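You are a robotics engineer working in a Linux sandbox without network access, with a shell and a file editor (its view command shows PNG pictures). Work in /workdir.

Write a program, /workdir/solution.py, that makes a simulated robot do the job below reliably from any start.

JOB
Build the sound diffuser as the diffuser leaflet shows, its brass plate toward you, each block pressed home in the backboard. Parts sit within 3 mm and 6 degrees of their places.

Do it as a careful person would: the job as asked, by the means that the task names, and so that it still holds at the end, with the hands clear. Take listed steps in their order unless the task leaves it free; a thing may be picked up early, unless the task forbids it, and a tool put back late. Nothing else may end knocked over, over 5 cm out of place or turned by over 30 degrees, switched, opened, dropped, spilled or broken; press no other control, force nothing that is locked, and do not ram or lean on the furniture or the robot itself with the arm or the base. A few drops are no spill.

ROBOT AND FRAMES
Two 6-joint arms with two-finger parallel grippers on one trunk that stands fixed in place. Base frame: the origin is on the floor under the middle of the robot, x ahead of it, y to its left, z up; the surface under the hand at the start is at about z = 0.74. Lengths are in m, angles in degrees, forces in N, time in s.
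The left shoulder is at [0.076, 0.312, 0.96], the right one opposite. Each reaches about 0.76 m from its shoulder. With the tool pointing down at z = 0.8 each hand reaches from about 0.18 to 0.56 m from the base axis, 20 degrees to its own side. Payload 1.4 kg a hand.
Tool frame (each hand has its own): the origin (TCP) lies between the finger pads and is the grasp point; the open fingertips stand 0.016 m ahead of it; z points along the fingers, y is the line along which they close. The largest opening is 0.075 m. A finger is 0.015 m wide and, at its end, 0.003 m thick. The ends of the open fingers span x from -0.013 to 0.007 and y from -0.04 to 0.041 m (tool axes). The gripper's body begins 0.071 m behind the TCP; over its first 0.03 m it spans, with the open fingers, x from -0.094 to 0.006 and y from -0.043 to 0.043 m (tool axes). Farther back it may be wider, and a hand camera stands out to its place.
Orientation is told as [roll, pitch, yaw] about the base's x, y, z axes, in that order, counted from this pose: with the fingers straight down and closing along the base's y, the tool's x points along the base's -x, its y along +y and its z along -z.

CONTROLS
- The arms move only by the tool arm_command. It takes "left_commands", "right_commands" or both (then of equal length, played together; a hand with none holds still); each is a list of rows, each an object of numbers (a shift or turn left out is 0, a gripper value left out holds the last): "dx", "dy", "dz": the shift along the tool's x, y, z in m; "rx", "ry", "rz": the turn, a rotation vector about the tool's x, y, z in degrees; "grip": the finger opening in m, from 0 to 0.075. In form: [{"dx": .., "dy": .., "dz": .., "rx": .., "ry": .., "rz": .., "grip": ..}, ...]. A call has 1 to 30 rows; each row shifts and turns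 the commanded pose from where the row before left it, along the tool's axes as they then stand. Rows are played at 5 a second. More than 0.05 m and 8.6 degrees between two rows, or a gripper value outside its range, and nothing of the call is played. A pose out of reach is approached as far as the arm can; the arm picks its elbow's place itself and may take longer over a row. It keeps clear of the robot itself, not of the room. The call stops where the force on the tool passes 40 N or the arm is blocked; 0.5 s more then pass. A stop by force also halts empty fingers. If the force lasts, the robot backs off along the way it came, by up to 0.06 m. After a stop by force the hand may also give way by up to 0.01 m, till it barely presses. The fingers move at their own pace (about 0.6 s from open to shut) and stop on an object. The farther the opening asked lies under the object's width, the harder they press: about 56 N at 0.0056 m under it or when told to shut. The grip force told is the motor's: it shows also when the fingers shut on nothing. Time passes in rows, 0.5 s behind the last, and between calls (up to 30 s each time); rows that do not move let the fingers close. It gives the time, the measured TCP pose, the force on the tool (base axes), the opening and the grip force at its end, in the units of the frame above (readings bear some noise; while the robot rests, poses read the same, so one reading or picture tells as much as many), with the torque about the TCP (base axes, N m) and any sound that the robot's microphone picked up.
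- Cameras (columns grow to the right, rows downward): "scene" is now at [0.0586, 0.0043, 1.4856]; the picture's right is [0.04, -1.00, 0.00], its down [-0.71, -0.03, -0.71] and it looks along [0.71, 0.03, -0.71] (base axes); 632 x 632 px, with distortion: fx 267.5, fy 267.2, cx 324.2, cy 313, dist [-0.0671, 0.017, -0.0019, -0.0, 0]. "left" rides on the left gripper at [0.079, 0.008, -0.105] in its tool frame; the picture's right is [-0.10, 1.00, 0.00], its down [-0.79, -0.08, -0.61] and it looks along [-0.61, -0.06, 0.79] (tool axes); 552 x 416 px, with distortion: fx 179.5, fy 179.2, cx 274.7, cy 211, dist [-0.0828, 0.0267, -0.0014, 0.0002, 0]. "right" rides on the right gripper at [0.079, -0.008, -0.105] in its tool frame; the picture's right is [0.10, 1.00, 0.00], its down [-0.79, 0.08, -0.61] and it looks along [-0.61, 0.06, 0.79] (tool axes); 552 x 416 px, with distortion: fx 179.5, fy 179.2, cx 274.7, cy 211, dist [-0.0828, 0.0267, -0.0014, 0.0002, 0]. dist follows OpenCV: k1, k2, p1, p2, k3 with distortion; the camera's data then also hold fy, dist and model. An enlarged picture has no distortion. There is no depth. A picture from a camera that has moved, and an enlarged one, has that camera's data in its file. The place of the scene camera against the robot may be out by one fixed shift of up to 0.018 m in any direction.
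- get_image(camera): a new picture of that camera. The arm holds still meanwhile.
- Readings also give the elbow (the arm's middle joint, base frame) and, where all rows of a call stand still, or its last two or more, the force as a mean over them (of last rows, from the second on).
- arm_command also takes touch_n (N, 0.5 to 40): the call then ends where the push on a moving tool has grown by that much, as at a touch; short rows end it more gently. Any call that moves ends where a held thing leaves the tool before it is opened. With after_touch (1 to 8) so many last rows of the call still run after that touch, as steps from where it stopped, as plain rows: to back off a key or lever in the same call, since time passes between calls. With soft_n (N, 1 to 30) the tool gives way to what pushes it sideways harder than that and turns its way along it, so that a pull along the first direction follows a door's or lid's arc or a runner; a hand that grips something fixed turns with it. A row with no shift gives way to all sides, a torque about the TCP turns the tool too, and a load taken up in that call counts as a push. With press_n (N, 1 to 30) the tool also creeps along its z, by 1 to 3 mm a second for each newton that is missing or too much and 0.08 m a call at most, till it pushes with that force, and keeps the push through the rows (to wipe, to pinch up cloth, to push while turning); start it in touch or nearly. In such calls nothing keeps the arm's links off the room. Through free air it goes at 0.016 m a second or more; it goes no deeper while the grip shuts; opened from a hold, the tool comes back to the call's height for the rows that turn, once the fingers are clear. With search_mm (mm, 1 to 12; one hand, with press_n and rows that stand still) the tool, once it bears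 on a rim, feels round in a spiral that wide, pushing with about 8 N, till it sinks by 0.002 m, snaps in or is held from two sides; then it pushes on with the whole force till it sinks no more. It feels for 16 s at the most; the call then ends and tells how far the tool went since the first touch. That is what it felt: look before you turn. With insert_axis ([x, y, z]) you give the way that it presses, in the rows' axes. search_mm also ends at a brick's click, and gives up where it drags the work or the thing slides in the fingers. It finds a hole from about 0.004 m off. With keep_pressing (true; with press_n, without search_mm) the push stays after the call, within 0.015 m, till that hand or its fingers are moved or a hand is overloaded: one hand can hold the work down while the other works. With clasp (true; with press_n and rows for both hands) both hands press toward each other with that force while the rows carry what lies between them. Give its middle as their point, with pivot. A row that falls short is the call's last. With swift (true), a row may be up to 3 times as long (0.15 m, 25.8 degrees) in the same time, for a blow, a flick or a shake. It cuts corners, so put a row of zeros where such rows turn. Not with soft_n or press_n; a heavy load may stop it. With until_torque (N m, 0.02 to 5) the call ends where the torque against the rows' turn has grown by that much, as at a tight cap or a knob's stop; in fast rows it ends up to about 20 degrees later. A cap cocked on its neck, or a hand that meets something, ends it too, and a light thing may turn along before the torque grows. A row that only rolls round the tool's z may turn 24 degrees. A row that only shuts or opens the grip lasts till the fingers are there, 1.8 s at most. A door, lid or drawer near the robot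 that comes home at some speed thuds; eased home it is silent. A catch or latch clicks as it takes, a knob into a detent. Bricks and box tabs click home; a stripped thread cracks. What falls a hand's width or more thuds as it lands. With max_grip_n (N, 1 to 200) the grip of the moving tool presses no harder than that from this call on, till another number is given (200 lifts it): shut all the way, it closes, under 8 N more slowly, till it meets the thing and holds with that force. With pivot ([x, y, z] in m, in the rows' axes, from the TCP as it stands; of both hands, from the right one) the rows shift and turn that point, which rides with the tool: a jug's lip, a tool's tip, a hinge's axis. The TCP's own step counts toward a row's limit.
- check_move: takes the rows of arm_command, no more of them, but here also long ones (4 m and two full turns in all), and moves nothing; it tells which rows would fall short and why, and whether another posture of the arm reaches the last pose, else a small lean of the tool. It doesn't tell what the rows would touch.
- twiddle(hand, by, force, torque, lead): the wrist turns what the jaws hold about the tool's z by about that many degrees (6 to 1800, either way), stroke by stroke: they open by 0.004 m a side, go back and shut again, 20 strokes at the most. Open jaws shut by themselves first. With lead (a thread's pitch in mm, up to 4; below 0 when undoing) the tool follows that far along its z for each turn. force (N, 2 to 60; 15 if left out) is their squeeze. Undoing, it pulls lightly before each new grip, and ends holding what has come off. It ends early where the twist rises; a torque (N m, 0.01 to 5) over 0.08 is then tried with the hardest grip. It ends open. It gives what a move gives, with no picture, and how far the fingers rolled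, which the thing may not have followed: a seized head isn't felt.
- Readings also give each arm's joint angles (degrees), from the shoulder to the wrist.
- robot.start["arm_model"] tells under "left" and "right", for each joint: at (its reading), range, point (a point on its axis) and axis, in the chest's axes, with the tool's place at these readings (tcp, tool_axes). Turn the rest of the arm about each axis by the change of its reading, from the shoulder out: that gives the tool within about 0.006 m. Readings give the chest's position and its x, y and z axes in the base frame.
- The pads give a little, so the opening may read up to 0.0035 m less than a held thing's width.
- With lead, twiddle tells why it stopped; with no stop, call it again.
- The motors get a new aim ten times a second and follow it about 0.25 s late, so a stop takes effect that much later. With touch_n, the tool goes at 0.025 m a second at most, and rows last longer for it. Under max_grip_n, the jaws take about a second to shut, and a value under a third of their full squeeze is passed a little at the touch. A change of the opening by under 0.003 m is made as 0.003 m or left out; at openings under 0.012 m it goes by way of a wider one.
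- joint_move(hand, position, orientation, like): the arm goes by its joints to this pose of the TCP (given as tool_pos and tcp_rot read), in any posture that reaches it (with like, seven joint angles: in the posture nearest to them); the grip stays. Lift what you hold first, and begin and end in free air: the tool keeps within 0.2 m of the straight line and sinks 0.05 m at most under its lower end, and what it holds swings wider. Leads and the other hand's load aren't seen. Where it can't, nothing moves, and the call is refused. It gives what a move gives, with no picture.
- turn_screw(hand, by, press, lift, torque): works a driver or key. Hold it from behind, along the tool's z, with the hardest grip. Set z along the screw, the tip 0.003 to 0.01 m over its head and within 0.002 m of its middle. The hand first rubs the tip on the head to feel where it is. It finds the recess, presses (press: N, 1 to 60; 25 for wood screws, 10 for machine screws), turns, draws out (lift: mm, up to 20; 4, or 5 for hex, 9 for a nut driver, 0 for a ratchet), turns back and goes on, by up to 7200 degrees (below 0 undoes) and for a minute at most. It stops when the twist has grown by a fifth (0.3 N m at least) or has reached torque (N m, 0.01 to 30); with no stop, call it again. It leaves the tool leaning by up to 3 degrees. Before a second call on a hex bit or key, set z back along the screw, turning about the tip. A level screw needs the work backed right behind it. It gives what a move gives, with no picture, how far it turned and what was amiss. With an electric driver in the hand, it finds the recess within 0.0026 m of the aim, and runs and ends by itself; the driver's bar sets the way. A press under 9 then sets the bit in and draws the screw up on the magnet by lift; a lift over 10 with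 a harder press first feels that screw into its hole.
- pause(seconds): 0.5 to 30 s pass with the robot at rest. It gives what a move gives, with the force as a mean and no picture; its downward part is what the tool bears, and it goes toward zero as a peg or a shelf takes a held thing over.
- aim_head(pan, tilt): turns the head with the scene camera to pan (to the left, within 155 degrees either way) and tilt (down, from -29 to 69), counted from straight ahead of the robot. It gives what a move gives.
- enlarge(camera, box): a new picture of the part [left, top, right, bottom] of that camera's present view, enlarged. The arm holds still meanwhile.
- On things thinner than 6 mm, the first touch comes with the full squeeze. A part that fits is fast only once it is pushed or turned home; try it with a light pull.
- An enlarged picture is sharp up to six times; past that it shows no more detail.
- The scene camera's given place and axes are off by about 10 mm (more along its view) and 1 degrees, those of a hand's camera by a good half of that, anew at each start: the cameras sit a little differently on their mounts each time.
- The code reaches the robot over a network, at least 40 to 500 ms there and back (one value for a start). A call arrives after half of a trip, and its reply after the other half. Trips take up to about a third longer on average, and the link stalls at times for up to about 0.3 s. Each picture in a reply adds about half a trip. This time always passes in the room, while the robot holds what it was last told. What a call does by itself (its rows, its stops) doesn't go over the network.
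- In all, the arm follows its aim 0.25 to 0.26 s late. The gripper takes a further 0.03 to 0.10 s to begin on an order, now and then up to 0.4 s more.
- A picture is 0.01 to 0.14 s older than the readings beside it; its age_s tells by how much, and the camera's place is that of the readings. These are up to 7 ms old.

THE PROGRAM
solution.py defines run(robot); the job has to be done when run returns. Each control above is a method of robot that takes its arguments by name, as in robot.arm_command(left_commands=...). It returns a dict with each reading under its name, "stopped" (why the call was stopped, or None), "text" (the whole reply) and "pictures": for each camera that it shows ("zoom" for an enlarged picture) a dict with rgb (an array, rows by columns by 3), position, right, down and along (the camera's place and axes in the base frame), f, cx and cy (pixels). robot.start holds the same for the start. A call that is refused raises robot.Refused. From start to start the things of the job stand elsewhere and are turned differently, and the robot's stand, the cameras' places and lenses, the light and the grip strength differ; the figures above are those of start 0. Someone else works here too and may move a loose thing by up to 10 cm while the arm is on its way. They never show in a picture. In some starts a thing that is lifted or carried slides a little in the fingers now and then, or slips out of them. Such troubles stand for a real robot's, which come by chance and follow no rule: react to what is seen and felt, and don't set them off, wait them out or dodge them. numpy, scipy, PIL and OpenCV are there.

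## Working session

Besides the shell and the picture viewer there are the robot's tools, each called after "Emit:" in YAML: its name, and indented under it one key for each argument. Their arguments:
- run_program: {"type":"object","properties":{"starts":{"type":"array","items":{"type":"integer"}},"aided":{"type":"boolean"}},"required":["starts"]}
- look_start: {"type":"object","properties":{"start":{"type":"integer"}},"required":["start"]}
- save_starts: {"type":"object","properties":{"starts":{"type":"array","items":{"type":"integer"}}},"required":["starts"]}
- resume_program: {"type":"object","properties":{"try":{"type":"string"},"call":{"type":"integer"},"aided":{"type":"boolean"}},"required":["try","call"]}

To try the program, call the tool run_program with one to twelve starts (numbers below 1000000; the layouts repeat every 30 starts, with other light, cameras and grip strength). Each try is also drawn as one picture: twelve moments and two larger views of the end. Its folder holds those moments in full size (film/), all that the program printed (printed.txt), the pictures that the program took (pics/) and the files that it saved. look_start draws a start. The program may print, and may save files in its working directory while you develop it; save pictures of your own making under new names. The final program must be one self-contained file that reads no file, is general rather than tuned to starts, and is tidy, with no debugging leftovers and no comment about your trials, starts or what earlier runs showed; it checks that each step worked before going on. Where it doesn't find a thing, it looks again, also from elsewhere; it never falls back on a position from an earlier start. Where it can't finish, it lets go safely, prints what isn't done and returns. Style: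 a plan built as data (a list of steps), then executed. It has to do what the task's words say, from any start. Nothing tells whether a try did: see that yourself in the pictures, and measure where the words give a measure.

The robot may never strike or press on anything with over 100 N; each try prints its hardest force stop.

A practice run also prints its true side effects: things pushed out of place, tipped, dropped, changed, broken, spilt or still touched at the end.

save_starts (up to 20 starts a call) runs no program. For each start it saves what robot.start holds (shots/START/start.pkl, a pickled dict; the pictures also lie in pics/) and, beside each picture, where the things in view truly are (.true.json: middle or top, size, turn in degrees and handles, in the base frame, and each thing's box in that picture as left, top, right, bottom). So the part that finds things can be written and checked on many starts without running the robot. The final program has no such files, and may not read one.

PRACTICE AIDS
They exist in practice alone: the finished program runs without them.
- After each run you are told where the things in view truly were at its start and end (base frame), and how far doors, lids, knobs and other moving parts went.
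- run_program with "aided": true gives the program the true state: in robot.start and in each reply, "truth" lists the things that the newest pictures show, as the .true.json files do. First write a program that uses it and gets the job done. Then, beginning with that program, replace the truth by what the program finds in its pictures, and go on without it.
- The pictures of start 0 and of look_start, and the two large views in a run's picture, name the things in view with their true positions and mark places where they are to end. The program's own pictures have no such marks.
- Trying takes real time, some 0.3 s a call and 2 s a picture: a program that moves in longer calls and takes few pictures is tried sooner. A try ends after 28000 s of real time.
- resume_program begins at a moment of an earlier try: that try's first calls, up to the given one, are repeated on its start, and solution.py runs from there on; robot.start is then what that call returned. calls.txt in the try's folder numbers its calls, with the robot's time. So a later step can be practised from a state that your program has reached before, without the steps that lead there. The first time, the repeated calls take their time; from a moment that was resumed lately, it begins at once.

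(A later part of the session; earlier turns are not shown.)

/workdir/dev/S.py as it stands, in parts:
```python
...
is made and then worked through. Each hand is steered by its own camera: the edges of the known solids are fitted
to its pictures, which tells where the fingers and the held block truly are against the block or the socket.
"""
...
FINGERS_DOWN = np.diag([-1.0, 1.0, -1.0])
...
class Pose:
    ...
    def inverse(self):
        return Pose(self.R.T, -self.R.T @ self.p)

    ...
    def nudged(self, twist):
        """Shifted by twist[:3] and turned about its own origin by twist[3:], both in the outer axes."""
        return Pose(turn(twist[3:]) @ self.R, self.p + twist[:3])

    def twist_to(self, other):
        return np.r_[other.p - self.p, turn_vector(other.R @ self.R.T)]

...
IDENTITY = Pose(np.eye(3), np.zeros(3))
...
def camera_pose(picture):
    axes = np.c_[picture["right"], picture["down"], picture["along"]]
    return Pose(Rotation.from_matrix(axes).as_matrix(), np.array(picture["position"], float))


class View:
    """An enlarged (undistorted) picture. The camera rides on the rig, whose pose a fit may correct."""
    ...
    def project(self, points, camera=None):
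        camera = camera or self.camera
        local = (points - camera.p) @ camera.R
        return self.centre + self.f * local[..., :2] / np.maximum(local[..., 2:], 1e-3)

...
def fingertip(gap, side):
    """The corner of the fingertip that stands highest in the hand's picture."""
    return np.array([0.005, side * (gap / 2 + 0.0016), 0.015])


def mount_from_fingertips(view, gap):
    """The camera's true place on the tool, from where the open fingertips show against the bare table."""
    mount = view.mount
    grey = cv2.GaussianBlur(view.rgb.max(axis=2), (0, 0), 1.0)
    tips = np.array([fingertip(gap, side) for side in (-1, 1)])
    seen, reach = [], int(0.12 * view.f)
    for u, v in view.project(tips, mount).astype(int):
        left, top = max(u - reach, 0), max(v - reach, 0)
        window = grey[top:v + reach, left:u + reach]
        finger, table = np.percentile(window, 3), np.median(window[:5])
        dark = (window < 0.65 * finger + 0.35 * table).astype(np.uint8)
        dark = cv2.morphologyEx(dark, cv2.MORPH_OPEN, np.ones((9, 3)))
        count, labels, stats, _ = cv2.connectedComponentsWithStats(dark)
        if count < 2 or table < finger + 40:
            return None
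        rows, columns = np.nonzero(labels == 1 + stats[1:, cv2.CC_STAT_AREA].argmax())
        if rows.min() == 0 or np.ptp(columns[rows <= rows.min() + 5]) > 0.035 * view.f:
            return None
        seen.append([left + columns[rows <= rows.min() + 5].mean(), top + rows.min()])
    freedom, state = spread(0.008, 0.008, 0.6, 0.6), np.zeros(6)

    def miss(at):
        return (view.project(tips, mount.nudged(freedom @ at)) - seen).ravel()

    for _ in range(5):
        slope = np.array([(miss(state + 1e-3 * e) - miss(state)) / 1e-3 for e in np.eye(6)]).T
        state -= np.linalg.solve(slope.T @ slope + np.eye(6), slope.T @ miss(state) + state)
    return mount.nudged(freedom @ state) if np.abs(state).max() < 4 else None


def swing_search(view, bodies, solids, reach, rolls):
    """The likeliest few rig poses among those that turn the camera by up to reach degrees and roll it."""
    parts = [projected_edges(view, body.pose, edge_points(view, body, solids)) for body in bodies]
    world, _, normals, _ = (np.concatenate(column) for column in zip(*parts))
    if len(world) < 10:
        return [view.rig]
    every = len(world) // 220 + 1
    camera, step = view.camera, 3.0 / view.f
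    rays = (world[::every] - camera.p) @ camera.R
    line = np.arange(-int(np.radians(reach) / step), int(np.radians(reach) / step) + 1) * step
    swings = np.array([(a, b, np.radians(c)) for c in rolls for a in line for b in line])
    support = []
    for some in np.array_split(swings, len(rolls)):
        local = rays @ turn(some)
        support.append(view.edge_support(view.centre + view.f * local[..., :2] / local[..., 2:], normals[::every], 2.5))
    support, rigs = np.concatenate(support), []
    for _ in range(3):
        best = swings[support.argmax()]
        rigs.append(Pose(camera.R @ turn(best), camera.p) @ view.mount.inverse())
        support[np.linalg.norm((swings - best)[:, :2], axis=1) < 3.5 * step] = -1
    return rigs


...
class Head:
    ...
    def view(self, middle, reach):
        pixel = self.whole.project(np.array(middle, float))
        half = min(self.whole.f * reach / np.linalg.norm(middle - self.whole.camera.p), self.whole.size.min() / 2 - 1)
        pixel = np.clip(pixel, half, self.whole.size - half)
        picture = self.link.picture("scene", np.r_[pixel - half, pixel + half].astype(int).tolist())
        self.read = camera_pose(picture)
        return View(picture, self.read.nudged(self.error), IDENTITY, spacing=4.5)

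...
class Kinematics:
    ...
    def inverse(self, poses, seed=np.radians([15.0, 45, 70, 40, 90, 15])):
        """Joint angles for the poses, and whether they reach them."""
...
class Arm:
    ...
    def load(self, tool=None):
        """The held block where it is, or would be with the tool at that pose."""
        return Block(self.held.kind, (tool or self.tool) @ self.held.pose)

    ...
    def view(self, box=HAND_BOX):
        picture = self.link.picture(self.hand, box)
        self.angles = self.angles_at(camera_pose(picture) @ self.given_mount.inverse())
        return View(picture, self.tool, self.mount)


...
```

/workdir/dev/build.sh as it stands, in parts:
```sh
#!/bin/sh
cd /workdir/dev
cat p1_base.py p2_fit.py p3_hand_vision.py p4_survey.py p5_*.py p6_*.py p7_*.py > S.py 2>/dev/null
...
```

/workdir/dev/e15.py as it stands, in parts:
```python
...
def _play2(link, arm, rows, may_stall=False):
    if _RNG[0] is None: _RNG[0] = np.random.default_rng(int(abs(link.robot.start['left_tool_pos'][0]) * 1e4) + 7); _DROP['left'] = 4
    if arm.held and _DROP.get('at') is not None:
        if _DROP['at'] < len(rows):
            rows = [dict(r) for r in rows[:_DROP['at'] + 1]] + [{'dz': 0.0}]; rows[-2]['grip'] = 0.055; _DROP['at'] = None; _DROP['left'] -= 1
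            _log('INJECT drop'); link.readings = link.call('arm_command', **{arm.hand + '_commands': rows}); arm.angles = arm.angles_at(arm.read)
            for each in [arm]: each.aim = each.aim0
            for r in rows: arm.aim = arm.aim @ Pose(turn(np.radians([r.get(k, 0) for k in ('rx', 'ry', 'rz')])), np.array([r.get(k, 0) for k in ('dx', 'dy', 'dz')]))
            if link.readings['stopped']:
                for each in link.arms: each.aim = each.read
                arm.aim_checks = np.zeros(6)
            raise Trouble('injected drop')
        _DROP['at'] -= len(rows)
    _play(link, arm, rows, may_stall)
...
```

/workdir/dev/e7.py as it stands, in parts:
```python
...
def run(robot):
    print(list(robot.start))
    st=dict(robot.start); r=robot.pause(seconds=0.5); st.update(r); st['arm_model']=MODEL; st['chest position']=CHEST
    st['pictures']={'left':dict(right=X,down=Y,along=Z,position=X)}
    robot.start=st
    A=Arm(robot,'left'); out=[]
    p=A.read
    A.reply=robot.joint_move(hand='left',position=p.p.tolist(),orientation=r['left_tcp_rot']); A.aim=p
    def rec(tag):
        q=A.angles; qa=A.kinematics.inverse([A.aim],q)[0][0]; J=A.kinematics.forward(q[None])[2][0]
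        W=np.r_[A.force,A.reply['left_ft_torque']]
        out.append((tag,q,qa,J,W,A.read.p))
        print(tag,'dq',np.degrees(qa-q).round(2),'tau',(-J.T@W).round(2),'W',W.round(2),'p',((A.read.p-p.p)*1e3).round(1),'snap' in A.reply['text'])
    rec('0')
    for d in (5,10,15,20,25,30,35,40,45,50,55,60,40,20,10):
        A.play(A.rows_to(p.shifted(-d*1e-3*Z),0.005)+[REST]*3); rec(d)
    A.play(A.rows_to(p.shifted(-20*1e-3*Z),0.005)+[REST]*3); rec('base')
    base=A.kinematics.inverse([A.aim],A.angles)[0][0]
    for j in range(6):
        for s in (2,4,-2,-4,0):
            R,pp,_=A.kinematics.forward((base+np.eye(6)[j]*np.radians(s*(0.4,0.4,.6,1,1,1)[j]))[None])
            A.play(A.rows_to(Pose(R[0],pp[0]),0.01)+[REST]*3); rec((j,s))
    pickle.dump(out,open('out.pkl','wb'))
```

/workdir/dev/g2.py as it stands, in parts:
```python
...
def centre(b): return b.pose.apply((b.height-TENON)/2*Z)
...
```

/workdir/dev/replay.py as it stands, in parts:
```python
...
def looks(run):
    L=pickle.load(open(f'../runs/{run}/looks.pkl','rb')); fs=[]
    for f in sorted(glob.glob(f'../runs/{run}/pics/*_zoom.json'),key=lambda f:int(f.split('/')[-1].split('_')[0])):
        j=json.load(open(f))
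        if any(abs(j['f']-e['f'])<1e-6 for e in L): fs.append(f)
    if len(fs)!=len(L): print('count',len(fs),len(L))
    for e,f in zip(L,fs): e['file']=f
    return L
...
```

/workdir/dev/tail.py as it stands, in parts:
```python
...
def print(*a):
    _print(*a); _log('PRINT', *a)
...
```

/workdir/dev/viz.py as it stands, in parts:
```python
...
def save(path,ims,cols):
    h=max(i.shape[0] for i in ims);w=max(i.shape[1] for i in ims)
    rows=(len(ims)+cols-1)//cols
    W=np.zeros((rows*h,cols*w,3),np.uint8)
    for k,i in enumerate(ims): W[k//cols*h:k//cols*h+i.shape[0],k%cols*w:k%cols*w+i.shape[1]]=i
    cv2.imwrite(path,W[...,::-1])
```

View /workdir/runs/033_start56/film.png

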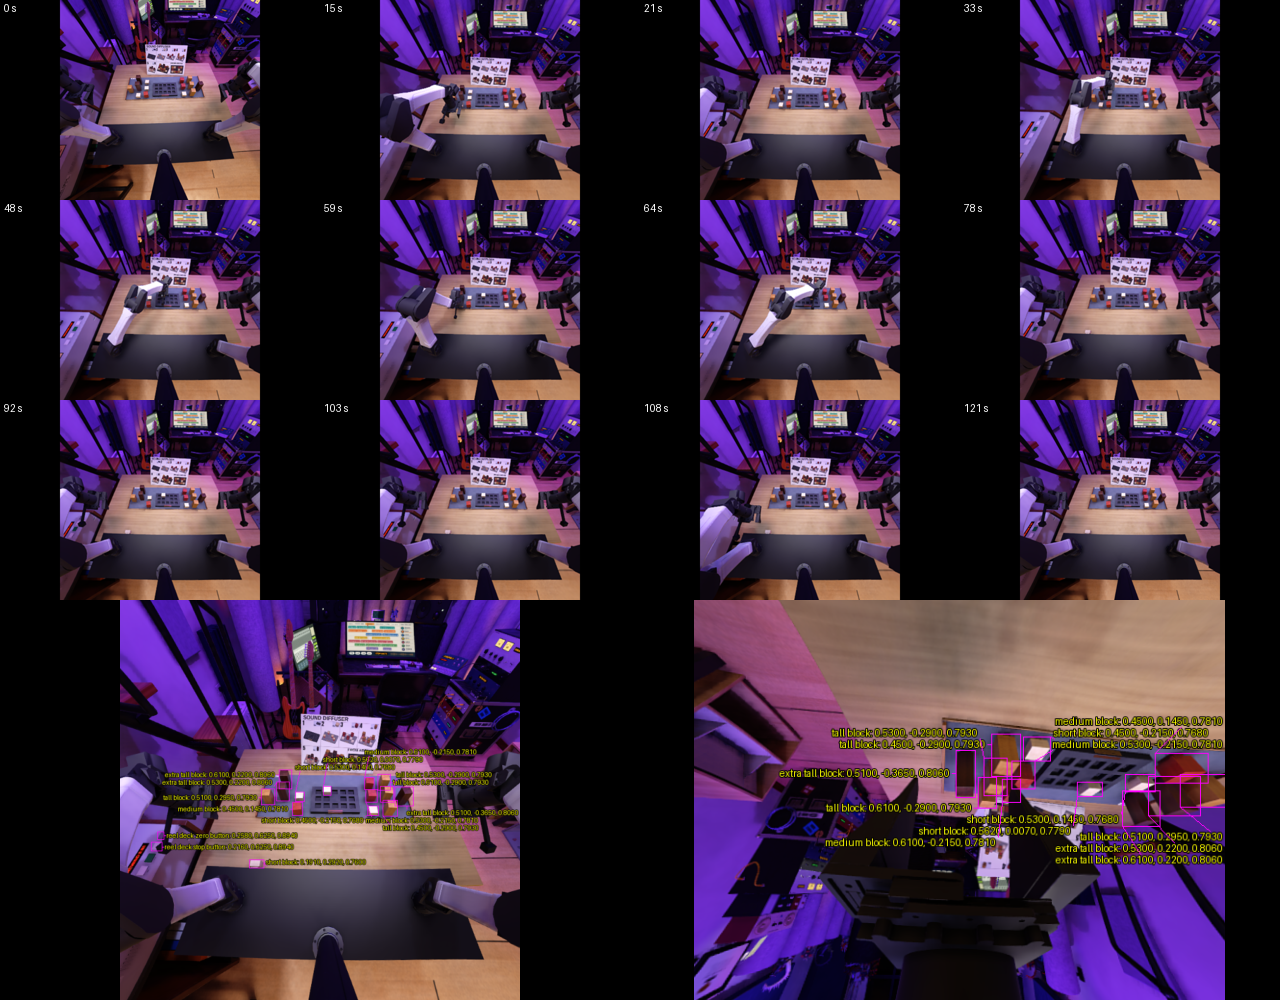

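```bash
cd /workdir; awk '/choose \(.short., \(1, 3\)\)/{p=1} p{print}' runs/033_start56/log.txt | cut -c1-250 | head -60
```

```text
[  33   49.3] choose ('short', (1, 3)) 0.2s left ('s', 458, 206, 762, -2) yaw -2 slant 40 z [0.64, -0.02, -0.77] tib [-5.  0. 23.] open 0.052 cost 4.5 near None
[  33   49.3] pick
[  34   50.7]   move left 1 to [565.8  -6.7 828.7] miss [ 2.  -0.4 -1.2] F [-0.7  0.2 -0.5] gap 0.0523 
[  35   53.5]   move left 5 to [453.4 206.4 897. ] miss [-1.8  1.2  3.5] F [ 0.7 -0.9  1.5] gap 0.0523 
[  36   53.5]   look left 0.2s sup 0.92 n 348 err [ 16.  -10.7  -0.6] [-0.   0.2 -0.1] low [] 
[  37   55.6]   move left 1 to [453.1 205.9 812.7] miss [-4.6  0.8 -1.5] F [ 1.  -0.2  1.1] gap 0.0523 
[  38   55.6]   look left 0.2s sup 0.93 n 241 err [ 17.3 -11.5  -0.6] [-0.1  0.3 -0.3] low [] 
[  39   57.4]   move left 1 to [453.6 205.5 786. ] miss [-1.7  0.3 -0.4] F [ 0.2 -0.2  1.1] gap 0.0523 
[  40   58.8]   grip 0.0 0.039 53.6 F [-1.2 -0.6  1.8]
[  40   58.8] lower
[  41   59.8]   move left 1 to [452.2 205.9 800. ] miss [ 2.9 -0.5  2.5] F [-0.1 -0.8 -1.5] gap 0.039 held off [-24.6 170.8   6.6] rot [-0.2 -0.6 -2.8] tcp-in-block [-6.4 -0.  24. ]
[  42   64.0]   move left 7 to [518.7 -92.4 828. ] miss [ 1.2 -2.7  0.7] F [-3.1  4.1  0.1] gap 0.0386 held off [ 1.3 -2.9 32.7] rot [-0.3 -0.1 -0.5] tcp-in-block [-6.4 -0.  24. ]
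[  43   64.0]     LOAD 0.82 tib change [ 2.8  0.4 10.9] [ 0.3 -1.7 -0.6]
[  43   64.0]   look left 0.3s sup 0.89 n 334 err [ 19.  -10.2  -1.5] [ 0.  -0.4 -0.6] low [] held off [ 1.6 -2.5 20.1] rot [-0.8 -2.1 -0.4] tcp-in-block [-3.5  0.4 34.9]
[  43   64.0] PRINT Seat the short block of row 2, column 4: the short block has slid too far in the fingers
[  43   64.0] regroup
[  44   65.4]   move left 1 to [521.8 -94.  833.4] miss [ 2.3 -2.3  5.6] F [-0.5  0.7 -0.8] gap 0.0386 held off [ 4.3 -5.1 32.3] rot [-1.4 -2.6 -0.3] tcp-in-block [-3.5  0.4 34.9]
[  45   71.8]   move left 6 to [ 300.  400. 1000.] miss [-2.1 -0.1  0. ] F [-0.4 -1.2 -1.4] gap 0.0386 held off [-195.   363.   193.3] rot [-0.6 13.1  1.7] tcp-in-block [-3.5  0.4 34.9]
[  46   71.8] survey 0.2s board [525.6 -50.5 772. ] -0.7 [('t', 453, -305, 762, -5), ('e', 538, 205, 762, 3), ('e', 618, 204, 762, 2), ('t', 533, -306, 762, 81), ('m', 458, 130, 762, 6), ('m', 534, -231, 762, -2), ('e', 513, -382, 762, 5), ('s', 538,
[  46   71.8] search_by_hand
[  46   71.8] put_down
[  46   71.8] place_for 0.1s ('s', 367, -107, 752, 0) yaw -0 slant 38 z [0.62, 0.01, -0.79] cost 0.7
[  47   74.9]    !! arm_command ['heard: thud'] stopped in row 9: the held thing left the tool; the commande
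[  47   74.9] PRINT Seat the short block of row 2, column 4: the short block has slipped out of the left hand
[  47   74.9] regroup
[  48   75.9]   grip 0.052 0.0519 0.1 F [-1.   0.4  0.5]
[  49   77.7]   move left 2 to [ 300.  400. 1000.] miss [-0.2  1.3  0.4] F [-0.9 -0.2 -1.8] gap 0.0519 
[  52   77.7]  find_loose 3.4s []
[  54   77.7]  find_loose 3.5s [('s', 'FALLEN', [206, 282, 760], [-1.0, 0.03, -0.0])]
[  54   77.7] survey 7.3s board [525.6 -50.5 772. ] -0.6 [('t', 453, -305, 762, -5), ('e', 538, 205, 762, 3), ('e', 618, 204, 762, 2), ('t', 533, -306, 762, 81), ('m', 458, 130, 762, 6), ('m', 534, -231, 762, -2), ('e', 513, -382, 762, 5), ('s', 538,
[  54   77.7] search_by_hand
[  55   87.0]    !! OUT OF REACH left hand out of reach, approached as far as the arm can: row 4 (row 4: the arm would meet the robot's body; short by 0.022 m and 2.0 degrees)
[  55   87.0] PRINT Seat the short block of row 2, column 4: the left arm was sent out of reach
[  55   87.0] regroup
[  56   88.5]   move left 2 to [ 300.  400. 1000.] miss [-7.1  1.3 -5.7] F [-1.2 -1.3 -1.9] gap 0.0741 
[  57   88.5] survey 0.2s board [525.6 -50.4 772. ] -0.6 [('t', 453, -305, 762, -5), ('e', 538, 205, 762, 3), ('e', 618, 204, 762, 2), ('t', 533, -306, 762, 81), ('m', 458, 130, 762, 6), ('m', 534, -231, 762, -2), ('e', 513, -382, 762, 5), ('s', 538,
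[  57   88.5] search_by_hand
[  58   90.5]    !! OUT OF REACH left hand out of reach, approached as far as the arm can: row 5 (row 5: the arm would meet the robot's body; short by 0.031 m and 2.0 degrees)
[  58   90.5] PRINT Seat the short block of row 2, column 4: the left arm was sent out of reach
[  58   90.5] regroup
[  59   92.3]   move left 2 to [ 300.  400. 1000.] miss [-4.9  0.2 -3.3] F [-0.6 -1.  -0.6] gap 0.0741 
[  60   92.3] survey 0.2s board [525.6 -50.5 772. ] -0.6 [('t', 453, -305, 762, -5), ('e', 538, 205, 762, 3), ('e', 618, 204, 762, 2), ('t', 533, -306, 762, 81), ('m', 458, 130, 762, 6), ('m', 534, -231, 762, -2), ('e', 513, -382, 762, 5), ('s', 538,
[  60   92.3] search_by_hand
[  61   94.3]    !! OUT OF REACH left hand out of reach, approached as far as the arm can: row 5 (row 5: the arm would meet the robot's body; short by 0.028 m and 2.0 degrees)
[  61   94.3] PRINT Seat the short block of row 2, column 4: the left arm was sent out of reach
[  61   94.3] regroup
[  62   95.9]   move left 2 to [ 300.  400. 1000.] miss [-6.   1.  -3.7] F [-1.3 -0.8 -1.2] gap 0.0741 
[  63   95.9] survey 0.2s board [525.6 -50.5 772. ] -0.6 [('t', 453, -305, 762, -5), ('e', 538, 205, 762, 3), ('e', 618, 204, 762, 2), ('t', 533, -306, 762, 81), ('m', 458, 130, 762, 6), ('m', 534, -231, 762, -2), ('e', 513, -382, 762, 5), ('s', 538,
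[  63   95.9] search_by_hand
[  64   97.9]    !! OUT OF REACH left hand out of reach, approached as far as the arm can: row 5 (row 5: the arm would meet the robot's body; short by 0.028 m and 2.0 degrees)
[  64   97.9] PRINT Seat the short block of row 2, column 4: the left arm was sent out of reach
[  64   97.9] regroup
[  65   99.5]   move left 2 to [ 300.  400. 1000.] miss [-6.5  3.2 -1.2] F [-0.3 -1.5 -1.5] gap 0.0741 
[  66   99.5] survey 0.2s board [525.6 -50.5 772. ] -0.6 [('t', 453, -305, 762, -5), ('e', 538, 205, 762, 3), ('e', 618, 204, 762, 2), ('t', 533, -306, 762, 81), ('m', 458, 130, 762, 6), ('m', 534, -231, 762, -2), ('e', 513, -382, 762, 5), ('s', 538,
[  66   99.5] search_by_hand
[  67  101.4]    !! OUT OF REACH left hand out of reach, approached as far as the arm can: row 5 (row 5: the arm would meet the robot's body; short by 0.026 m and 2.0 degrees)
[  67  101.4] PRINT Seat the short block of row 2, column 4: the left arm was sent out of reach
[  67  101.4] regroup
[  68  103.0]   move left 2 to [ 300.  400. 1000.] miss [-5.4  1.7 -1.9] F [0.2 0.4 0.1] gap 0.0741 
[  69  103.0] survey 0.2s board [525.6 -50.5 772. ] -0.6 [('t', 453, -305, 762, -5), ('e', 538, 205, 762, 3), ('e', 618, 204, 762, 2), ('t', 533, -306, 762, 81), ('m', 458, 130, 762, 6), ('m', 534, -231, 762, -2), ('e', 513, -382, 762, 5), ('s', 538,
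```

```bash
cd /workdir; head -30 runs/033_start57/log.txt | cut -c1-200; ls runs/033_start57/pics | head -20; echo; n=$(grep -n "did not get hold" runs/033_start49/log.txt | cut -d: -f1); sed -n "$((n-12)),$((n+16))p" runs/033_start49/log.txt | cut -c1-220; echo; n=$(grep -n "slid too far" runs/033_start50/log.txt | cut -d: -f1); sed -n "$((n-6)),$((n+26))p" runs/033_start50/log.txt | cut -c1-220
```

```text
[   1    1.6]   move right 1 to [ 300. -400. 1000.] miss [-0.6 -1.2  1.7] F [ 0.1 -1.5  1.1] gap 0.0749 
[   2    3.2]   move left 1 to [ 300.  400. 1000.] miss [-2.   0.3  1.7] F [1.9 0.3 1.1] gap 0.0749 
[   7    4.3]  find_loose 5.8s [('t', 468, -277, 762, -4), ('e', 541, 235, 762, 6), ('t', 548, -276, 762, 82), ('m', 546, -201, 762, -2), ('e', 529, -352, 762, 6), ('m', 462, 160, 762, 9), ('e', 620, 
[   7    4.3] survey 7.8s board [533.9 -20.4 772. ] 0.8 [('t', 468, -277, 762, -4), ('e', 541, 235, 762, 6), ('t', 548, -276, 762, 82), ('m', 546, -201, 762, -2), ('e', 529, -352, 762, 6), ('m', 462, 
[   7    4.3] calibrate
[   8   14.8]   move left 2 to [286.3 220.  897. ] miss [-0.4  2.4 -1.7] F [-1.   0.3 -0.6] gap 0.0749 
[  10   16.3]   move left 2 to [256.3 280.  897. ] miss [-0.6 -1.4 -0.6] F [ 1.7 -0.7  0.6] gap 0.0749 
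[  12   18.2]   move left 3 to [236.3 160.  897. ] miss [-0.2 -0.6 -1. ] F [-1.4  1.9 -0.6] gap 0.0749 
[  13   18.2] PRINT Calibrate the left hand: the left fingertips were not found in the hand's picture
[  13   18.2] regroup
[  14   20.7]   move left 3 to [ 300.  400. 1000.] miss [ 1.2  0.7 -0.6] F [-1.2 -0.9 -1.8] gap 0.0749 
[  15   20.7] survey 0.3s board [533.9 -20.4 772. ] 0.8 [('t', 468, -277, 762, -4), ('e', 541, 235, 762, 6), ('t', 548, -276, 762, 82), ('m', 546, -201, 762, -2), ('e', 529, -352, 762, 6), ('m', 462, 
[  15   20.7] search_by_hand
[  15   20.7] calibrate
[  16   23.0]   move left 2 to [286.3 220.  897. ] miss [ 1.8 -0.5  0.9] F [-2.   0.6  1.1] gap 0.0749 
[  18   24.7]   move left 2 to [386.3 149.6 927. ] miss [-1.8 -0.1  2. ] F [-1.4  1.2 -0.7] gap 0.0749 
[  19   24.7]   look left 0.6s sup 0.90 n 343 err [3.4 9.7 0.5] [-0.1 -0.  -0.1] low [] 
[  20   27.8]   move left 3 to [ 300.  400. 1000.] miss [-1.7  0.4 -1.8] F [-1.2  0.  -1.8] gap 0.0749 
[  20   27.8] calibrate
[  21   29.8]   move right 2 to [ 286.3 -220.   897. ] miss [ 0.  -2.4 -2.6] F [-0.7 -1.  -0.3] gap 0.0749 
[  23   31.7]   move right 3 to [ 386.3 -190.4  927. ] miss [-2.3 -1.8 -0.8] F [-2.2 -1.6 -0.7] gap 0.0749 
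[  24   31.7]   look right 0.6s sup 0.92 n 352 err [ 9.3 10.6  0.8] [-0.1  0.   0.1] low [] 
[  25   34.9]   move right 3 to [ 300. -400. 1000.] miss [-0.3 -0.2  0.8] F [ 0.3  0.9 -0.9] gap 0.0749 
[  25   34.9] search_by_hand
[  25   34.9] choose ('short', (0, 1)) 0.3s left ('s', 622, 162, 762, -1) yaw -1 slant 35 z [0.57, -0.01, -0.82] tib [-5.  0. 23.] open 0.052 cost 5.4 near None
[  25   34.9] pick
[  26   38.6]   move left 5 to [616.8 161.7 897. ] miss [ 2.4 -2.3  1.6] F [-3.6  0.8 -0.3] gap 0.052 
[  27   38.6]   look left 0.2s sup 0.92 n 220 err [ 1.7  9.2 -0.6] [ 0.   0.2 -0.1] low [] 
[  28   40.7]   move left 1 to [616.3 161.5 812.7] miss [-1.5  1.4 -1.7] F [ 0.3 -1.4  0.8] gap 0.052 
[  29   40.7]   look left 0.2s sup 0.85 n 315 err [1.1 8.  0.1] [ 0.1  0.1 -0.2] low [] 
000_left.json
000_left.png
000_right.json
000_right.png
000_scene.json
000_scene.png
004_scene.json
004_scene.png
005_zoom.json
005_zoom.png
006_zoom.json
006_zoom.png
007_zoom.json
007_zoom.png
010_zoom.json
010_zoom.png
012_zoom.json
012_zoom.png
014_zoom.json
014_zoom.png

[  31   55.9]   push 4 [ 0.4 -0.2 -4. ] F [-5.3  2.7  6.6] T [-4.8 -5.7 -1.2] held off [-1.3 -0.5 -1.2] rot [-0.2  0.8  0.3] tcp-in-block [-4.   0.2 23.7]
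[  32   57.1]   push 1 [0. 0. 0.] F [-3.9  3.  -0.7] T [-4.1 -3.5 -1.2] held off [ 0.3 -0.1  0.6] rot [-0.3  0.5  0.6] tcp-in-block [-4.   0.2 23.7]
[  33   59.0]   grip 0.052 0.0521 0.0 F [-1.2 -0.6  0.4]
[  33   59.0] choose ('short', (1, 3)) 0.2s left ('s', 545, 158, 762, 2) yaw 2 slant 45 z [0.71, 0.02, -0.71] tib [-5.  0. 23.] open 0.052 cost 7.3 near None
[  33   59.0] pick
[  34   60.6]   move left 1 to [574.8  18.7 828.6] miss [ 2.5 -2.2 -0.5] F [-0.6  0.3 -0.1] gap 0.0521 
[  35   63.0]   move left 4 to [540.5 157.6 897. ] miss [-0.5  3.3 -2.1] F [ 2.3 -0.5 -0.7] gap 0.0521 
[  36   63.0]   look left 0.2s sup 0.92 n 369 err [ 7.4  6.9 -0.5] [-0.   0.2 -0.1] low [] 
[  37   65.9]   move left 1 to [539.6 157.2 812.7] miss [-0.6  0.4 -4.2] F [ 0.5 -0.2  1.8] gap 0.0521 
[  38   65.9]   look left 0.2s sup 0.88 n 345 err [9.1 8.9 0.2] [-0.1  0.1 -0. ] low [] 
[  39   68.2]   move left 1 to [539.6 157.2 786. ] miss [-0.3  0.1 -0.5] F [0.7 0.3 0.5] gap 0.0521 
[  40   69.6]   grip 0.0 0.0 45.2 F [0.8 0.7 0.7]
[  40   69.6] PRINT Seat the short block of row 2, column 4: the fingers did not get hold of the short block
[  40   69.6] regroup
[  41   71.0]   grip 0.052 0.0523 0.2 F [ 0.1 -0.3  0.5]
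[  42   72.9]   move left 1 to [538.5 157.  865.7] miss [ 4.3 -1.9  5. ] F [-0.7  0.  -0.5] gap 0.0523 
[  43   76.5]   move left 6 to [ 300.  400. 1000.] miss [-1.3  0.1 -0.5] F [-0.2 -0.3 -1.2] gap 0.0523 
[  46   76.5]  find_loose 3.8s [('s', 615, 146, 762, 10)]
[  46   76.5] survey 4.2s board [537.4 -23.  772. ] 0.8 [('t', 472, -279, 762, -3), ('t', 551, -279, 762, 80), ('e', 544, 232, 762, 5), ('e', 623, 233, 762, 3), ('e', 533, -354, 762, 7), ('m', 632, -203, 762, -6), ('m', 
[  46   76.5] search_by_hand
[  47   85.3]   move left 4 to [530.8 145.9 899.7] miss [ 0.5 -2.  -1.2] F [-2.1  0.3 -1.8] gap 0.0744 
[  48   85.3]   look left 0.2s sup 0.89 n 333 err [8.3 9.5 0.3] [-0.   0.   0.1] low [] 
[  48   85.3]  find_loose 1.3s [('s', 616, 146, 762, 10)]
[  48   85.3] examine 1.5s ('s', 615, 146, 762, 10)  -> [('s', 616, 146, 762, 10)] 
[  48   85.3] choose ('short', (1, 3)) 0.2s left ('s', 464, 231, 762, -2) yaw -2 slant 40 z [0.64, -0.02, -0.77] tib [-5.  0. 23.] open 0.052 cost 5.3 near None
[  48   85.3] pick
[  49   89.3]   move left 2 to [458.9 231.3 897. ] miss [-1.5  0.3  0.9] F [ 1.8 -0.2  0.4] gap 0.0523 
[  50   89.3]   look left 0.2s sup 0.93 n 331 err [7.7 7.3 1. ] [-0.1  0.1 -0.1] low [] 
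[  51   92.0]   move left 1 to [458.5 231.6 812.7] miss [-3.5  1.  -1.7] F [ 1.  -0.8  0.8] gap 0.0523 

[ 277  506.2]   move left 5 to [547.7 -40.4 939.1] miss [-2.1 -2.8  0. ] F [-3.4  3.2 -2.3] gap 0.0389 held off [-2.  -3.1 75.7] rot [-0.1 -0.  -0.3] tcp-in-block [-4.   0.  91.4]
[ 278  506.2]     LOAD 0.67 tib change [-0.7  0.2  1.2] [ 0.  -0.2 -0.1]
[ 278  506.2]   look left 0.2s sup 0.89 n 207 err [ 1.9  3.3 -0.4] [ 0.1  0.4 -0.4] low [] held off [-1.  -1.9 73.9] rot [-0.1  0.1 -0.6] tcp-in-block [-4.8  0.2 92.6]
[ 279  508.6]   move left 1 to [546.5 -38.9 919.6] miss [-0.7  1.8 -3.1] F [ 2.5 -2.5 -1.2] gap 0.0389 held off [-2.4  4.  51.8] rot [0.6 0.7 0.2] tcp-in-block [-4.8  0.2 92.6]
[ 280  508.6]     LOAD 0.91 tib change [ 1.4  0.  17.4] [ 0.2 -1.8  0.1]
[ 280  508.6]   look left 0.2s sup 0.85 n 285 err [-0.7  1.  -2. ] [ 0.2  0.1 -0.5] low [] held off [-0.2  1.  34.9] rot [ 0.4 -1.9 -0.1] tcp-in-block [ -3.4   0.3 110. ]
[ 280  508.6] PRINT Seat the extra tall block of row 1, column 3: the extra tall block has slid too far in the fingers
[ 280  508.6] regroup
[ 281  510.8] PRINT Seat the extra tall block of row 1, column 3: the left hand ended far from where it was sent
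[ 281  510.8] regroup
[ 282  516.8]   move left 7 to [ 300.  400. 1000.] miss [0.7 0.5 0.1] F [-1.5 -1.1 -2.6] gap 0.0389 held off [-204.2  352.5  122.5] rot [-0.2 18.1  0.8] tcp-in-block [ -3.4   0.3 110. ]
[ 283  516.8] survey 0.2s board [509.7 -39.8 772. ] -0.8 [('e', 496, -371, 762, 5), ('e', 602, 214, 762, 1)] lacking {}
[ 283  516.8] search_by_hand
[ 283  516.8] put_down
[ 283  516.8] place_for 0.1s ('e', 353, -38, 752, 0) yaw 0 slant 43 z [0.68, 0.0, -0.73] cost 0.9
[ 284  523.6]   move left 5 to [349.3 -37.3 887. ] miss [-1.4 -0.8  1.1] F [-1.2  3.2 -1.4] gap 0.0389 held off [-116.7   -1.3    6.1] rot [-0.2  0.1  0.7] tcp-in-block [ -3.4   0.3 110. ]
[ 286  526.1]   move left 1 to [349.4 -37.3 872.1] miss [1.1 0.2 0.8] F [-0.4 -0.3 -0.8] gap 0.0389 held off [-113.8    0.2   -9.2] rot [ 0.1 -0.1  0.7] tcp-in-block [ -3.2   0.2 110.1]
[ 287  528.0]   move left 1 to [349.4 -37.3 859.1] miss [-0.7 -1.2  4.9] F [-1.1  0.   4. ] gap 0.0389 held off [-115.5   -1.2  -18.1] rot [ 0.1 -0.1  0.5] tcp-in-block [ -3.2   0.2 110.1]
[ 288  529.5]   grip 0.06 0.06 0.0 F [-0.2 -0.5  0.9]
[ 288  529.5] put at ('e', 353, -38, 752, 0)
[ 289  530.9]   move left 1 to [350.9 -41.6 883.4] miss [ 1.2 -1.4  0.3] F [ 0.8  0.3 -1.5] gap 0.06 
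[ 290  535.4]   move left 7 to [ 300.  400. 1000.] miss [-1.5  0.   0.7] F [-1.2 -1.7 -0.3] gap 0.06 
[ 291  539.1]   move right 4 to [342.4 -37.6 952.5] miss [-3.1  0.7 -0.4] F [-1.6 -1.2 -1. ] gap 0.0742 
[ 292  539.1]   look right 0.2s sup 0.86 n 234 err [-11.2   3.2   3.4] [-0.2 -0.5  0.1] low [] 
[ 292  539.1]  find_loose 1.1s [('e', 353, -36, 752, 0)]
[ 292  539.1] examine 1.3s ('e', 353, -38, 752, 0)  -> [('e', 353, -36, 752, 0)] 
[ 292  539.1] choose ('extra tall', (0, 2)) 0.3s right ('e', 353, -36, 752, 0) yaw -0 slant 35 z [0.57, -0.0, -0.82] tib [-5.  0. 90.] open 0.052 cost 2.2 near None
[ 292  539.1] pick
[ 293  543.3]   move right 1 to [348.2 -36.  899.7] miss [-3.5 -0.2 -3.2] F [2.  1.6 0.1] gap 0.0522 
[ 294  543.3]   look right 0.2s sup 0.87 n 266 err [-10.9   2.9   1.3] [-0.3 -0.1 -0. ] low [] 
[ 295  545.6]   move right 1 to [348.8 -35.7 877.7] miss [ 0.7 -0.9 -1.6] F [-0.2 -0.2  0.5] gap 0.0522 
[ 296  545.6]   look right 0.2s sup 0.85 n 254 err [-12.1   4.2   1. ] [-0.3 -0.7  0.1] low [] 
[ 297  548.3]   move right 1 to [348.9 -35.6 843. ] miss [0.5 0.1 0.5] F [-0.1  0.8  0.6] gap 0.0522 
```

```bash
cd /workdir/runs/033_start57/pics; ls | sed -n 14,30p; python3 - <<'E'
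from PIL import Image
import glob
fs=['010_zoom.png','012_zoom.png','014_zoom.png','018_zoom.png']
import os
fs=[f for f in sorted(os.listdir('.')) if f.endswith('zoom.png')][3:8]
print(fs)
ims=[Image.open(f) for f in fs]
print([i.size for i in ims])
ims=[ims[0],ims[1],ims[2],ims[4]]
w,h=ims[0].size
m=Image.new('RGB',(2*w,2*h))
for k,i in enumerate(ims): m.paste(i.resize((w,h)),(k%2*w,k//2*h))
m.save('/tmp/tips57.png')
E
```

```text
007_zoom.png
010_zoom.json
010_zoom.png
012_zoom.json
012_zoom.png
014_zoom.json
014_zoom.png
017_zoom.json
017_zoom.png
019_zoom.json
019_zoom.png
021_zoom.json
021_zoom.png
025_zoom.json
025_zoom.png
027_zoom.json
027_zoom.png
['010_zoom.png', '012_zoom.png', '014_zoom.png', '017_zoom.png', '019_zoom.png']
[(552, 417), (552, 417), (552, 417), (632, 632), (552, 417)]
```

View /tmp/tips57.png

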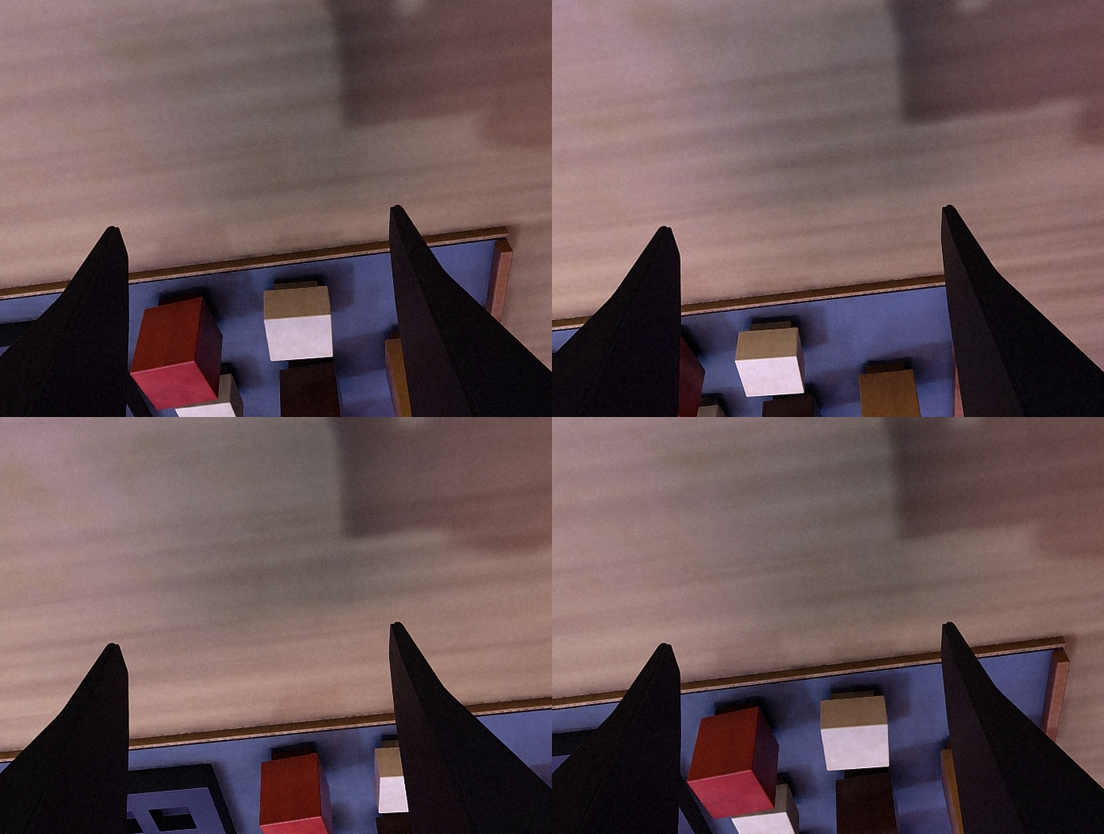

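```bash
cd /workdir; export OMP_NUM_THREADS=1 OPENBLAS_NUM_THREADS=1; cat runs/033_start57/pics/010_zoom.json; cat > dev/tips.py <<'E'
import sys,json,glob,os; sys.path.insert(0,'/workdir/dev')
from S import *
import S
from PIL import Image
np.set_printoptions(precision=2,suppress=True,linewidth=200)
def pic(f):
    j=json.load(open(f)); j['rgb']=np.array(Image.open(f.replace('.json','.png')).convert('RGB')); return j
def given(hand):
    s=1 if hand=='left' else -1
    right=np.array([-0.10*s,1,0]);along=np.array([-0.61,-0.06*s,0.79]); 
    return None
import pickle
st=pickle.load(open('/workdir/shots/0/start.pkl','rb'))
def mount0(hand):
    read=Pose(Rotation.from_euler('xyz',st[hand+'_tcp_rot'],degrees=True).as_matrix()@FINGERS_DOWN,np.array(st[hand+'_tool_pos']))
    return read.inverse()@camera_pose(st['pictures'][hand])
src=open('/workdir/dev/p3_hand_vision.py').read()
src=src[src.index('def mount_from_fingertips'):src.index('def swing_search')]
src=src.replace("        if rows.min() == 0 or","        INFO.append((round(np.ptp(columns[rows <= rows.min() + 5])/view.f,3), int(rows.min()), int(columns[rows <= rows.min() + 5].mean()), reach))\n        if rows.min() == 0 or").replace("    return mount.nudged(freedom @ state) if","    INFO.append(state); INFO.append(miss(state))\n    return mount.nudged(freedom @ state) if")
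INFO=[]; exec(src)
for d in sorted(glob.glob('/workdir/runs/'+sys.argv[1]+'*')):
    for f in sorted(glob.glob(d+'/pics/*_zoom.json'))[:14]:
        j=json.load(open(f))
        if Image.open(f.replace('.json','.png')).size!=(552,417) or j['f']<480: continue
        hand='left' if j['position'][1]>0 else 'right'
        INFO.clear(); r=mount_from_fingertips(View(pic(f),IDENTITY,mount0(hand)),0.0749)
        print(os.path.basename(d),os.path.basename(f)[:3],hand,r is not None,*INFO)
E
python3 dev/tips.py 033
```

```text
{"position": [0.2055, 0.229, 1.0009], "right": [0.0994, 0.9951, 0.0075], "down": [0.7844, -0.083, 0.6146], "along": [0.6122, -0.0552, -0.7888], "f": 532.9, "cx": 274.9, "cy": 233.0, "age_s": 0.035}033_start47 011 left True (np.float64(0.024), 55, 79, 63) (np.float64(0.026), 52, 80, 63) [-0.22 -0.55 -0.17 -0.22 -0.05  0.59] [-0.03 -0.2   0.01  0.2 ]
033_start47 017 right True (np.float64(0.028), 32, 52, 63) (np.float64(0.028), 35, 69, 63) [-1.22  0.17  0.27  0.03 -0.16 -0.1 ] [ 0.04  0.05 -0.04 -0.02]
033_start48 010 left True (np.float64(0.026), 66, 61, 63) (np.float64(0.024), 67, 62, 63) [ 0.06  0.07  0.08  0.16  0.02 -0.28] [ 0.01  0.1  -0.01 -0.1 ]
033_start48 016 right True (np.float64(0.024), 37, 88, 63) (np.float64(0.028), 39, 93, 63) [-0.88 -0.78 -0.22  0.21 -0.16 -0.05] [-0.01  0.06 -0.02 -0.04]
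033_start49 010 left True (np.float64(0.024), 90, 92, 63) (np.float64(0.023), 93, 73, 63) [ 1.48 -0.52 -0.51  0.21  0.19 -0.09] [-0.09  0.06  0.07 -0.09]
033_start49 016 right True (np.float64(0.026), 47, 62, 63) (np.float64(0.026), 48, 70, 63) [-0.65 -0.03  0.1  -0.03 -0.09  0.08] [ 0.02 -0.02 -0.03  0.03]
033_start50 011 left True (np.float64(0.024), 75, 78, 63) (np.float64(0.024), 79, 68, 63) [ 0.75 -0.25 -0.32  0.48  0.09 -0.63] [-0.03  0.26  0.02 -0.27]
033_start50 017 right True (np.float64(0.026), 55, 42, 63) (np.float64(0.023), 55, 36, 63) [ 0.05  0.76 -0.5  -0.11 -0.04 -0.11] [-0.02  0.02  0.04 -0.  ]
033_start51 011 left True (np.float64(0.023), 47, 64, 63) (np.float64(0.023), 49, 40, 63) [ 0.33  0.43 -1.62  0.07 -0.1  -0.2 ] [-0.1   0.09  0.11 -0.07]
033_start51 017 right True (np.float64(0.026), 51, 75, 63) (np.float64(0.028), 55, 90, 63) [-0.78 -0.52  0.55  0.4  -0.07 -0.43] [ 0.02  0.18 -0.04 -0.18]
033_start52 011 left True (np.float64(0.023), 57, 107, 63) (np.float64(0.028), 55, 105, 63) [ 0.06 -1.37 -0.33 -0.01 -0.02  0.55] [-0.06 -0.15  0.01  0.15]
033_start52 017 right True (np.float64(0.026), 59, 50, 63) (np.float64(0.024), 57, 49, 63) [-0.05  0.44 -0.2  -0.37 -0.03  0.44] [ 0.01 -0.18  0.    0.19]
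033_start53 010 left True (np.float64(0.028), 61, 46, 63) (np.float64(0.024), 56, 59, 63) [-0.57  0.26  0.56 -0.51 -0.04  0.72] [ 0.02 -0.28 -0.01  0.27]
033_start53 016 right True (np.float64(0.028), 45, 69, 63) (np.float64(0.026), 46, 77, 63) [-0.73 -0.25  0.07 -0.   -0.11  0.12] [ 0.02 -0.02 -0.03  0.04]
033_start54 010 left True (np.float64(0.026), 78, 63, 63) (np.float64(0.024), 75, 73, 63) [ 0.03 -0.14  0.73 -0.32  0.07  0.52] [ 0.01 -0.2  -0.02  0.18]
033_start54 016 right True (np.float64(0.026), 52, 69, 63) (np.float64(0.024), 57, 68, 63) [-0.24 -0.15 -0.22  0.66 -0.06 -1.05] [-0.04  0.39  0.04 -0.4 ]
033_start55 010 left True (np.float64(0.024), 54, 69, 63) (np.float64(0.023), 54, 73, 63) [-0.31 -0.28 -0.01  0.16 -0.05 -0.17] [ 0.01  0.08 -0.02 -0.07]
033_start55 016 right True (np.float64(0.023), 79, 82, 63) (np.float64(0.026), 81, 76, 63) [ 0.5  -0.56  0.09  0.5   0.09 -0.58] [-0.04  0.23  0.03 -0.25]
033_start56 010 left True (np.float64(0.026), 39, 64, 63) (np.float64(0.028), 34, 79, 63) [-1.06 -0.35  0.21 -0.26 -0.15  0.6 ] [ 0.02 -0.19 -0.02  0.21]
033_start56 016 right True (np.float64(0.028), 53, 80, 63) (np.float64(0.028), 54, 91, 63) [-0.65 -0.63  0.37  0.07 -0.07  0.16] [ 0.02 -0.02 -0.05  0.03]
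033_start57 010 left False (np.float64(0.026), 103, 50, 63)
033_start57 012 left False (np.float64(0.026), 103, 50, 63)
033_start57 014 left False (np.float64(0.026), 103, 50, 63)
033_start57 019 left False (np.float64(0.026), 103, 50, 63)
033_start57 025 right True (np.float64(0.026), 73, 67, 63) (np.float64(0.026), 72, 58, 63) [ 0.51 -0.04 -0.28 -0.02  0.05  0.02] [-0.03 -0.01  0.03  0.01]
033_start58 010 left True (np.float64(0.024), 60, 56, 63) (np.float64(0.023), 62, 51, 63) [ 0.07  0.32 -0.32  0.22 -0.02 -0.47] [-0.    0.17  0.01 -0.16]
033_start58 016 right True (np.float64(0.024), 70, 71, 63) (np.float64(0.026), 68, 72, 63) [ 0.06 -0.28  0.19 -0.24  0.03  0.49] [ 0.01 -0.17 -0.02  0.17]
```

```bash
cd /workdir/dev; python3 - <<'E'
def rep(f,a,b):
    s=open(f).read(); assert s.count(a)==1,(f,a); open(f,'w').write(s.replace(a,b))
rep('p3_hand_vision.py','''    seen, reach = [], int(0.12 * view.f)
    for u, v in view.project(tips, mount).astype(int):
        left, top = max(u - reach, 0), max(v - reach, 0)
        window = grey[top:v + reach, left:u + reach]
        finger, table = np.percentile(window, 3), np.median(window[:5])
        dark = (window < 0.65 * finger + 0.35 * table).astype(np.uint8)
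        dark = cv2.morphologyEx(dark, cv2.MORPH_OPEN, np.ones((9, 3)))
        count, labels, stats, _ = cv2.connectedComponentsWithStats(dark)
        if count < 2 or table < finger + 40:
            return None
        rows, columns = np.nonzero(labels == 1 + stats[1:, cv2.CC_STAT_AREA].argmax())
        if rows.min() == 0 or np.ptp(columns[rows <= rows.min() + 5]) > 0.035 * view.f:
            return None
''','''    seen, reach = [], int(0.22 * view.f)
    for u, v in view.project(tips, mount).astype(int):
        left, top = max(u - reach, 0), max(v - reach, 0)
        window = grey[top:v + reach, left:u + reach]
        finger, table = np.percentile(window, 2), np.percentile(window, 75)
        dark = (window < 0.65 * finger + 0.35 * table).astype(np.uint8)
        labels = cv2.connectedComponents(cv2.morphologyEx(dark, cv2.MORPH_OPEN, np.ones((9, 3))))[1]
        rows, columns = np.nonzero(np.isin(labels, labels[-1]) & (labels > 0))
        if len(rows) == 0 or rows.min() == 0 or np.ptp(columns[rows <= rows.min() + 5]) > 0.04 * view.f:
            return None
''')
E
./build.sh; cd ..; cat > dev/tips2.py <<'E'
import sys,json,glob,os,types,pickle; sys.path.insert(0,'/workdir/dev')
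from S import *
from PIL import Image
np.set_printoptions(precision=2,suppress=True,linewidth=200)
src=''.join(open(f'/workdir/dev/v031/{f}').read() for f in sorted(os.listdir('/workdir/dev/v031')))
O=types.ModuleType('o'); sys.modules['o']=O; exec(src,O.__dict__)
def pic(f):
    j=json.load(open(f)); j['rgb']=np.array(Image.open(f.replace('.json','.png')).convert('RGB')); return j
st=pickle.load(open('/workdir/shots/0/start.pkl','rb'))
def mount0(hand):
    read=Pose(Rotation.from_euler('xyz',st[hand+'_tcp_rot'],degrees=True).as_matrix()@FINGERS_DOWN,np.array(st[hand+'_tool_pos']))
    return read.inverse()@camera_pose(st['pictures'][hand])
D=[];bad=0;n=0
for d in sorted(glob.glob('/workdir/runs/02[1-9]*')+glob.glob('/workdir/runs/03*')):
    for f in sorted(glob.glob(d+'/pics/*_zoom.json'))[:14]:
        j=json.load(open(f))
        if Image.open(f.replace('.json','.png')).size!=(552,417) or j['f']<480: continue
        hand='left' if j['position'][1]>0 else 'right'
        v=View(pic(f),IDENTITY,mount0(hand)); r=mount_from_fingertips(v,0.0749); o=O.mount_from_fingertips(v,0.0749)
        if r is None or o is None: print(d[-11:],f[-13:],hand,r is not None,o is not None); 
        if r is None: continue
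        if o is not None: D.append(o.twist_to(r)[:3]*1e3)
        # shifts of the picture so that the tips are 75 px off their nominal place
        tips=np.array([fingertip(.0749,s) for s in(-1,1)]); off=(v.project(tips,r)-v.project(tips,v.mount)).mean(0); c=v.centre.copy()
        for s in [(75,0),(-75,0),(0,75),(0,-75),(55,55),(-55,55)]:
            v.centre=c+off-s; q=mount_from_fingertips(v,0.0749); n+=1
            if q is None: bad+=1; print('  fail',d[-11:],f[-13:],s); continue
            e=v.project(tips,q); v.centre=c; e=e-v.project(tips,r)
            if np.abs(e).max()>1.5: print('  off',d[-11:],f[-13:],s,e.ravel())
D=np.array(D); print(len(D),D.mean(0),D.std(0),np.abs(D).max(0),bad,n)
E
python3 dev/tips2.py | tail -40
```

```text
033_start57 010_zoom.json left True False
033_start57 012_zoom.json left True False
033_start57 014_zoom.json left True False
033_start57 019_zoom.json left True False
148 [-0.    0.   -0.05] [0.06 0.02 0.09] [0.17 0.06 0.34] 0 912
```

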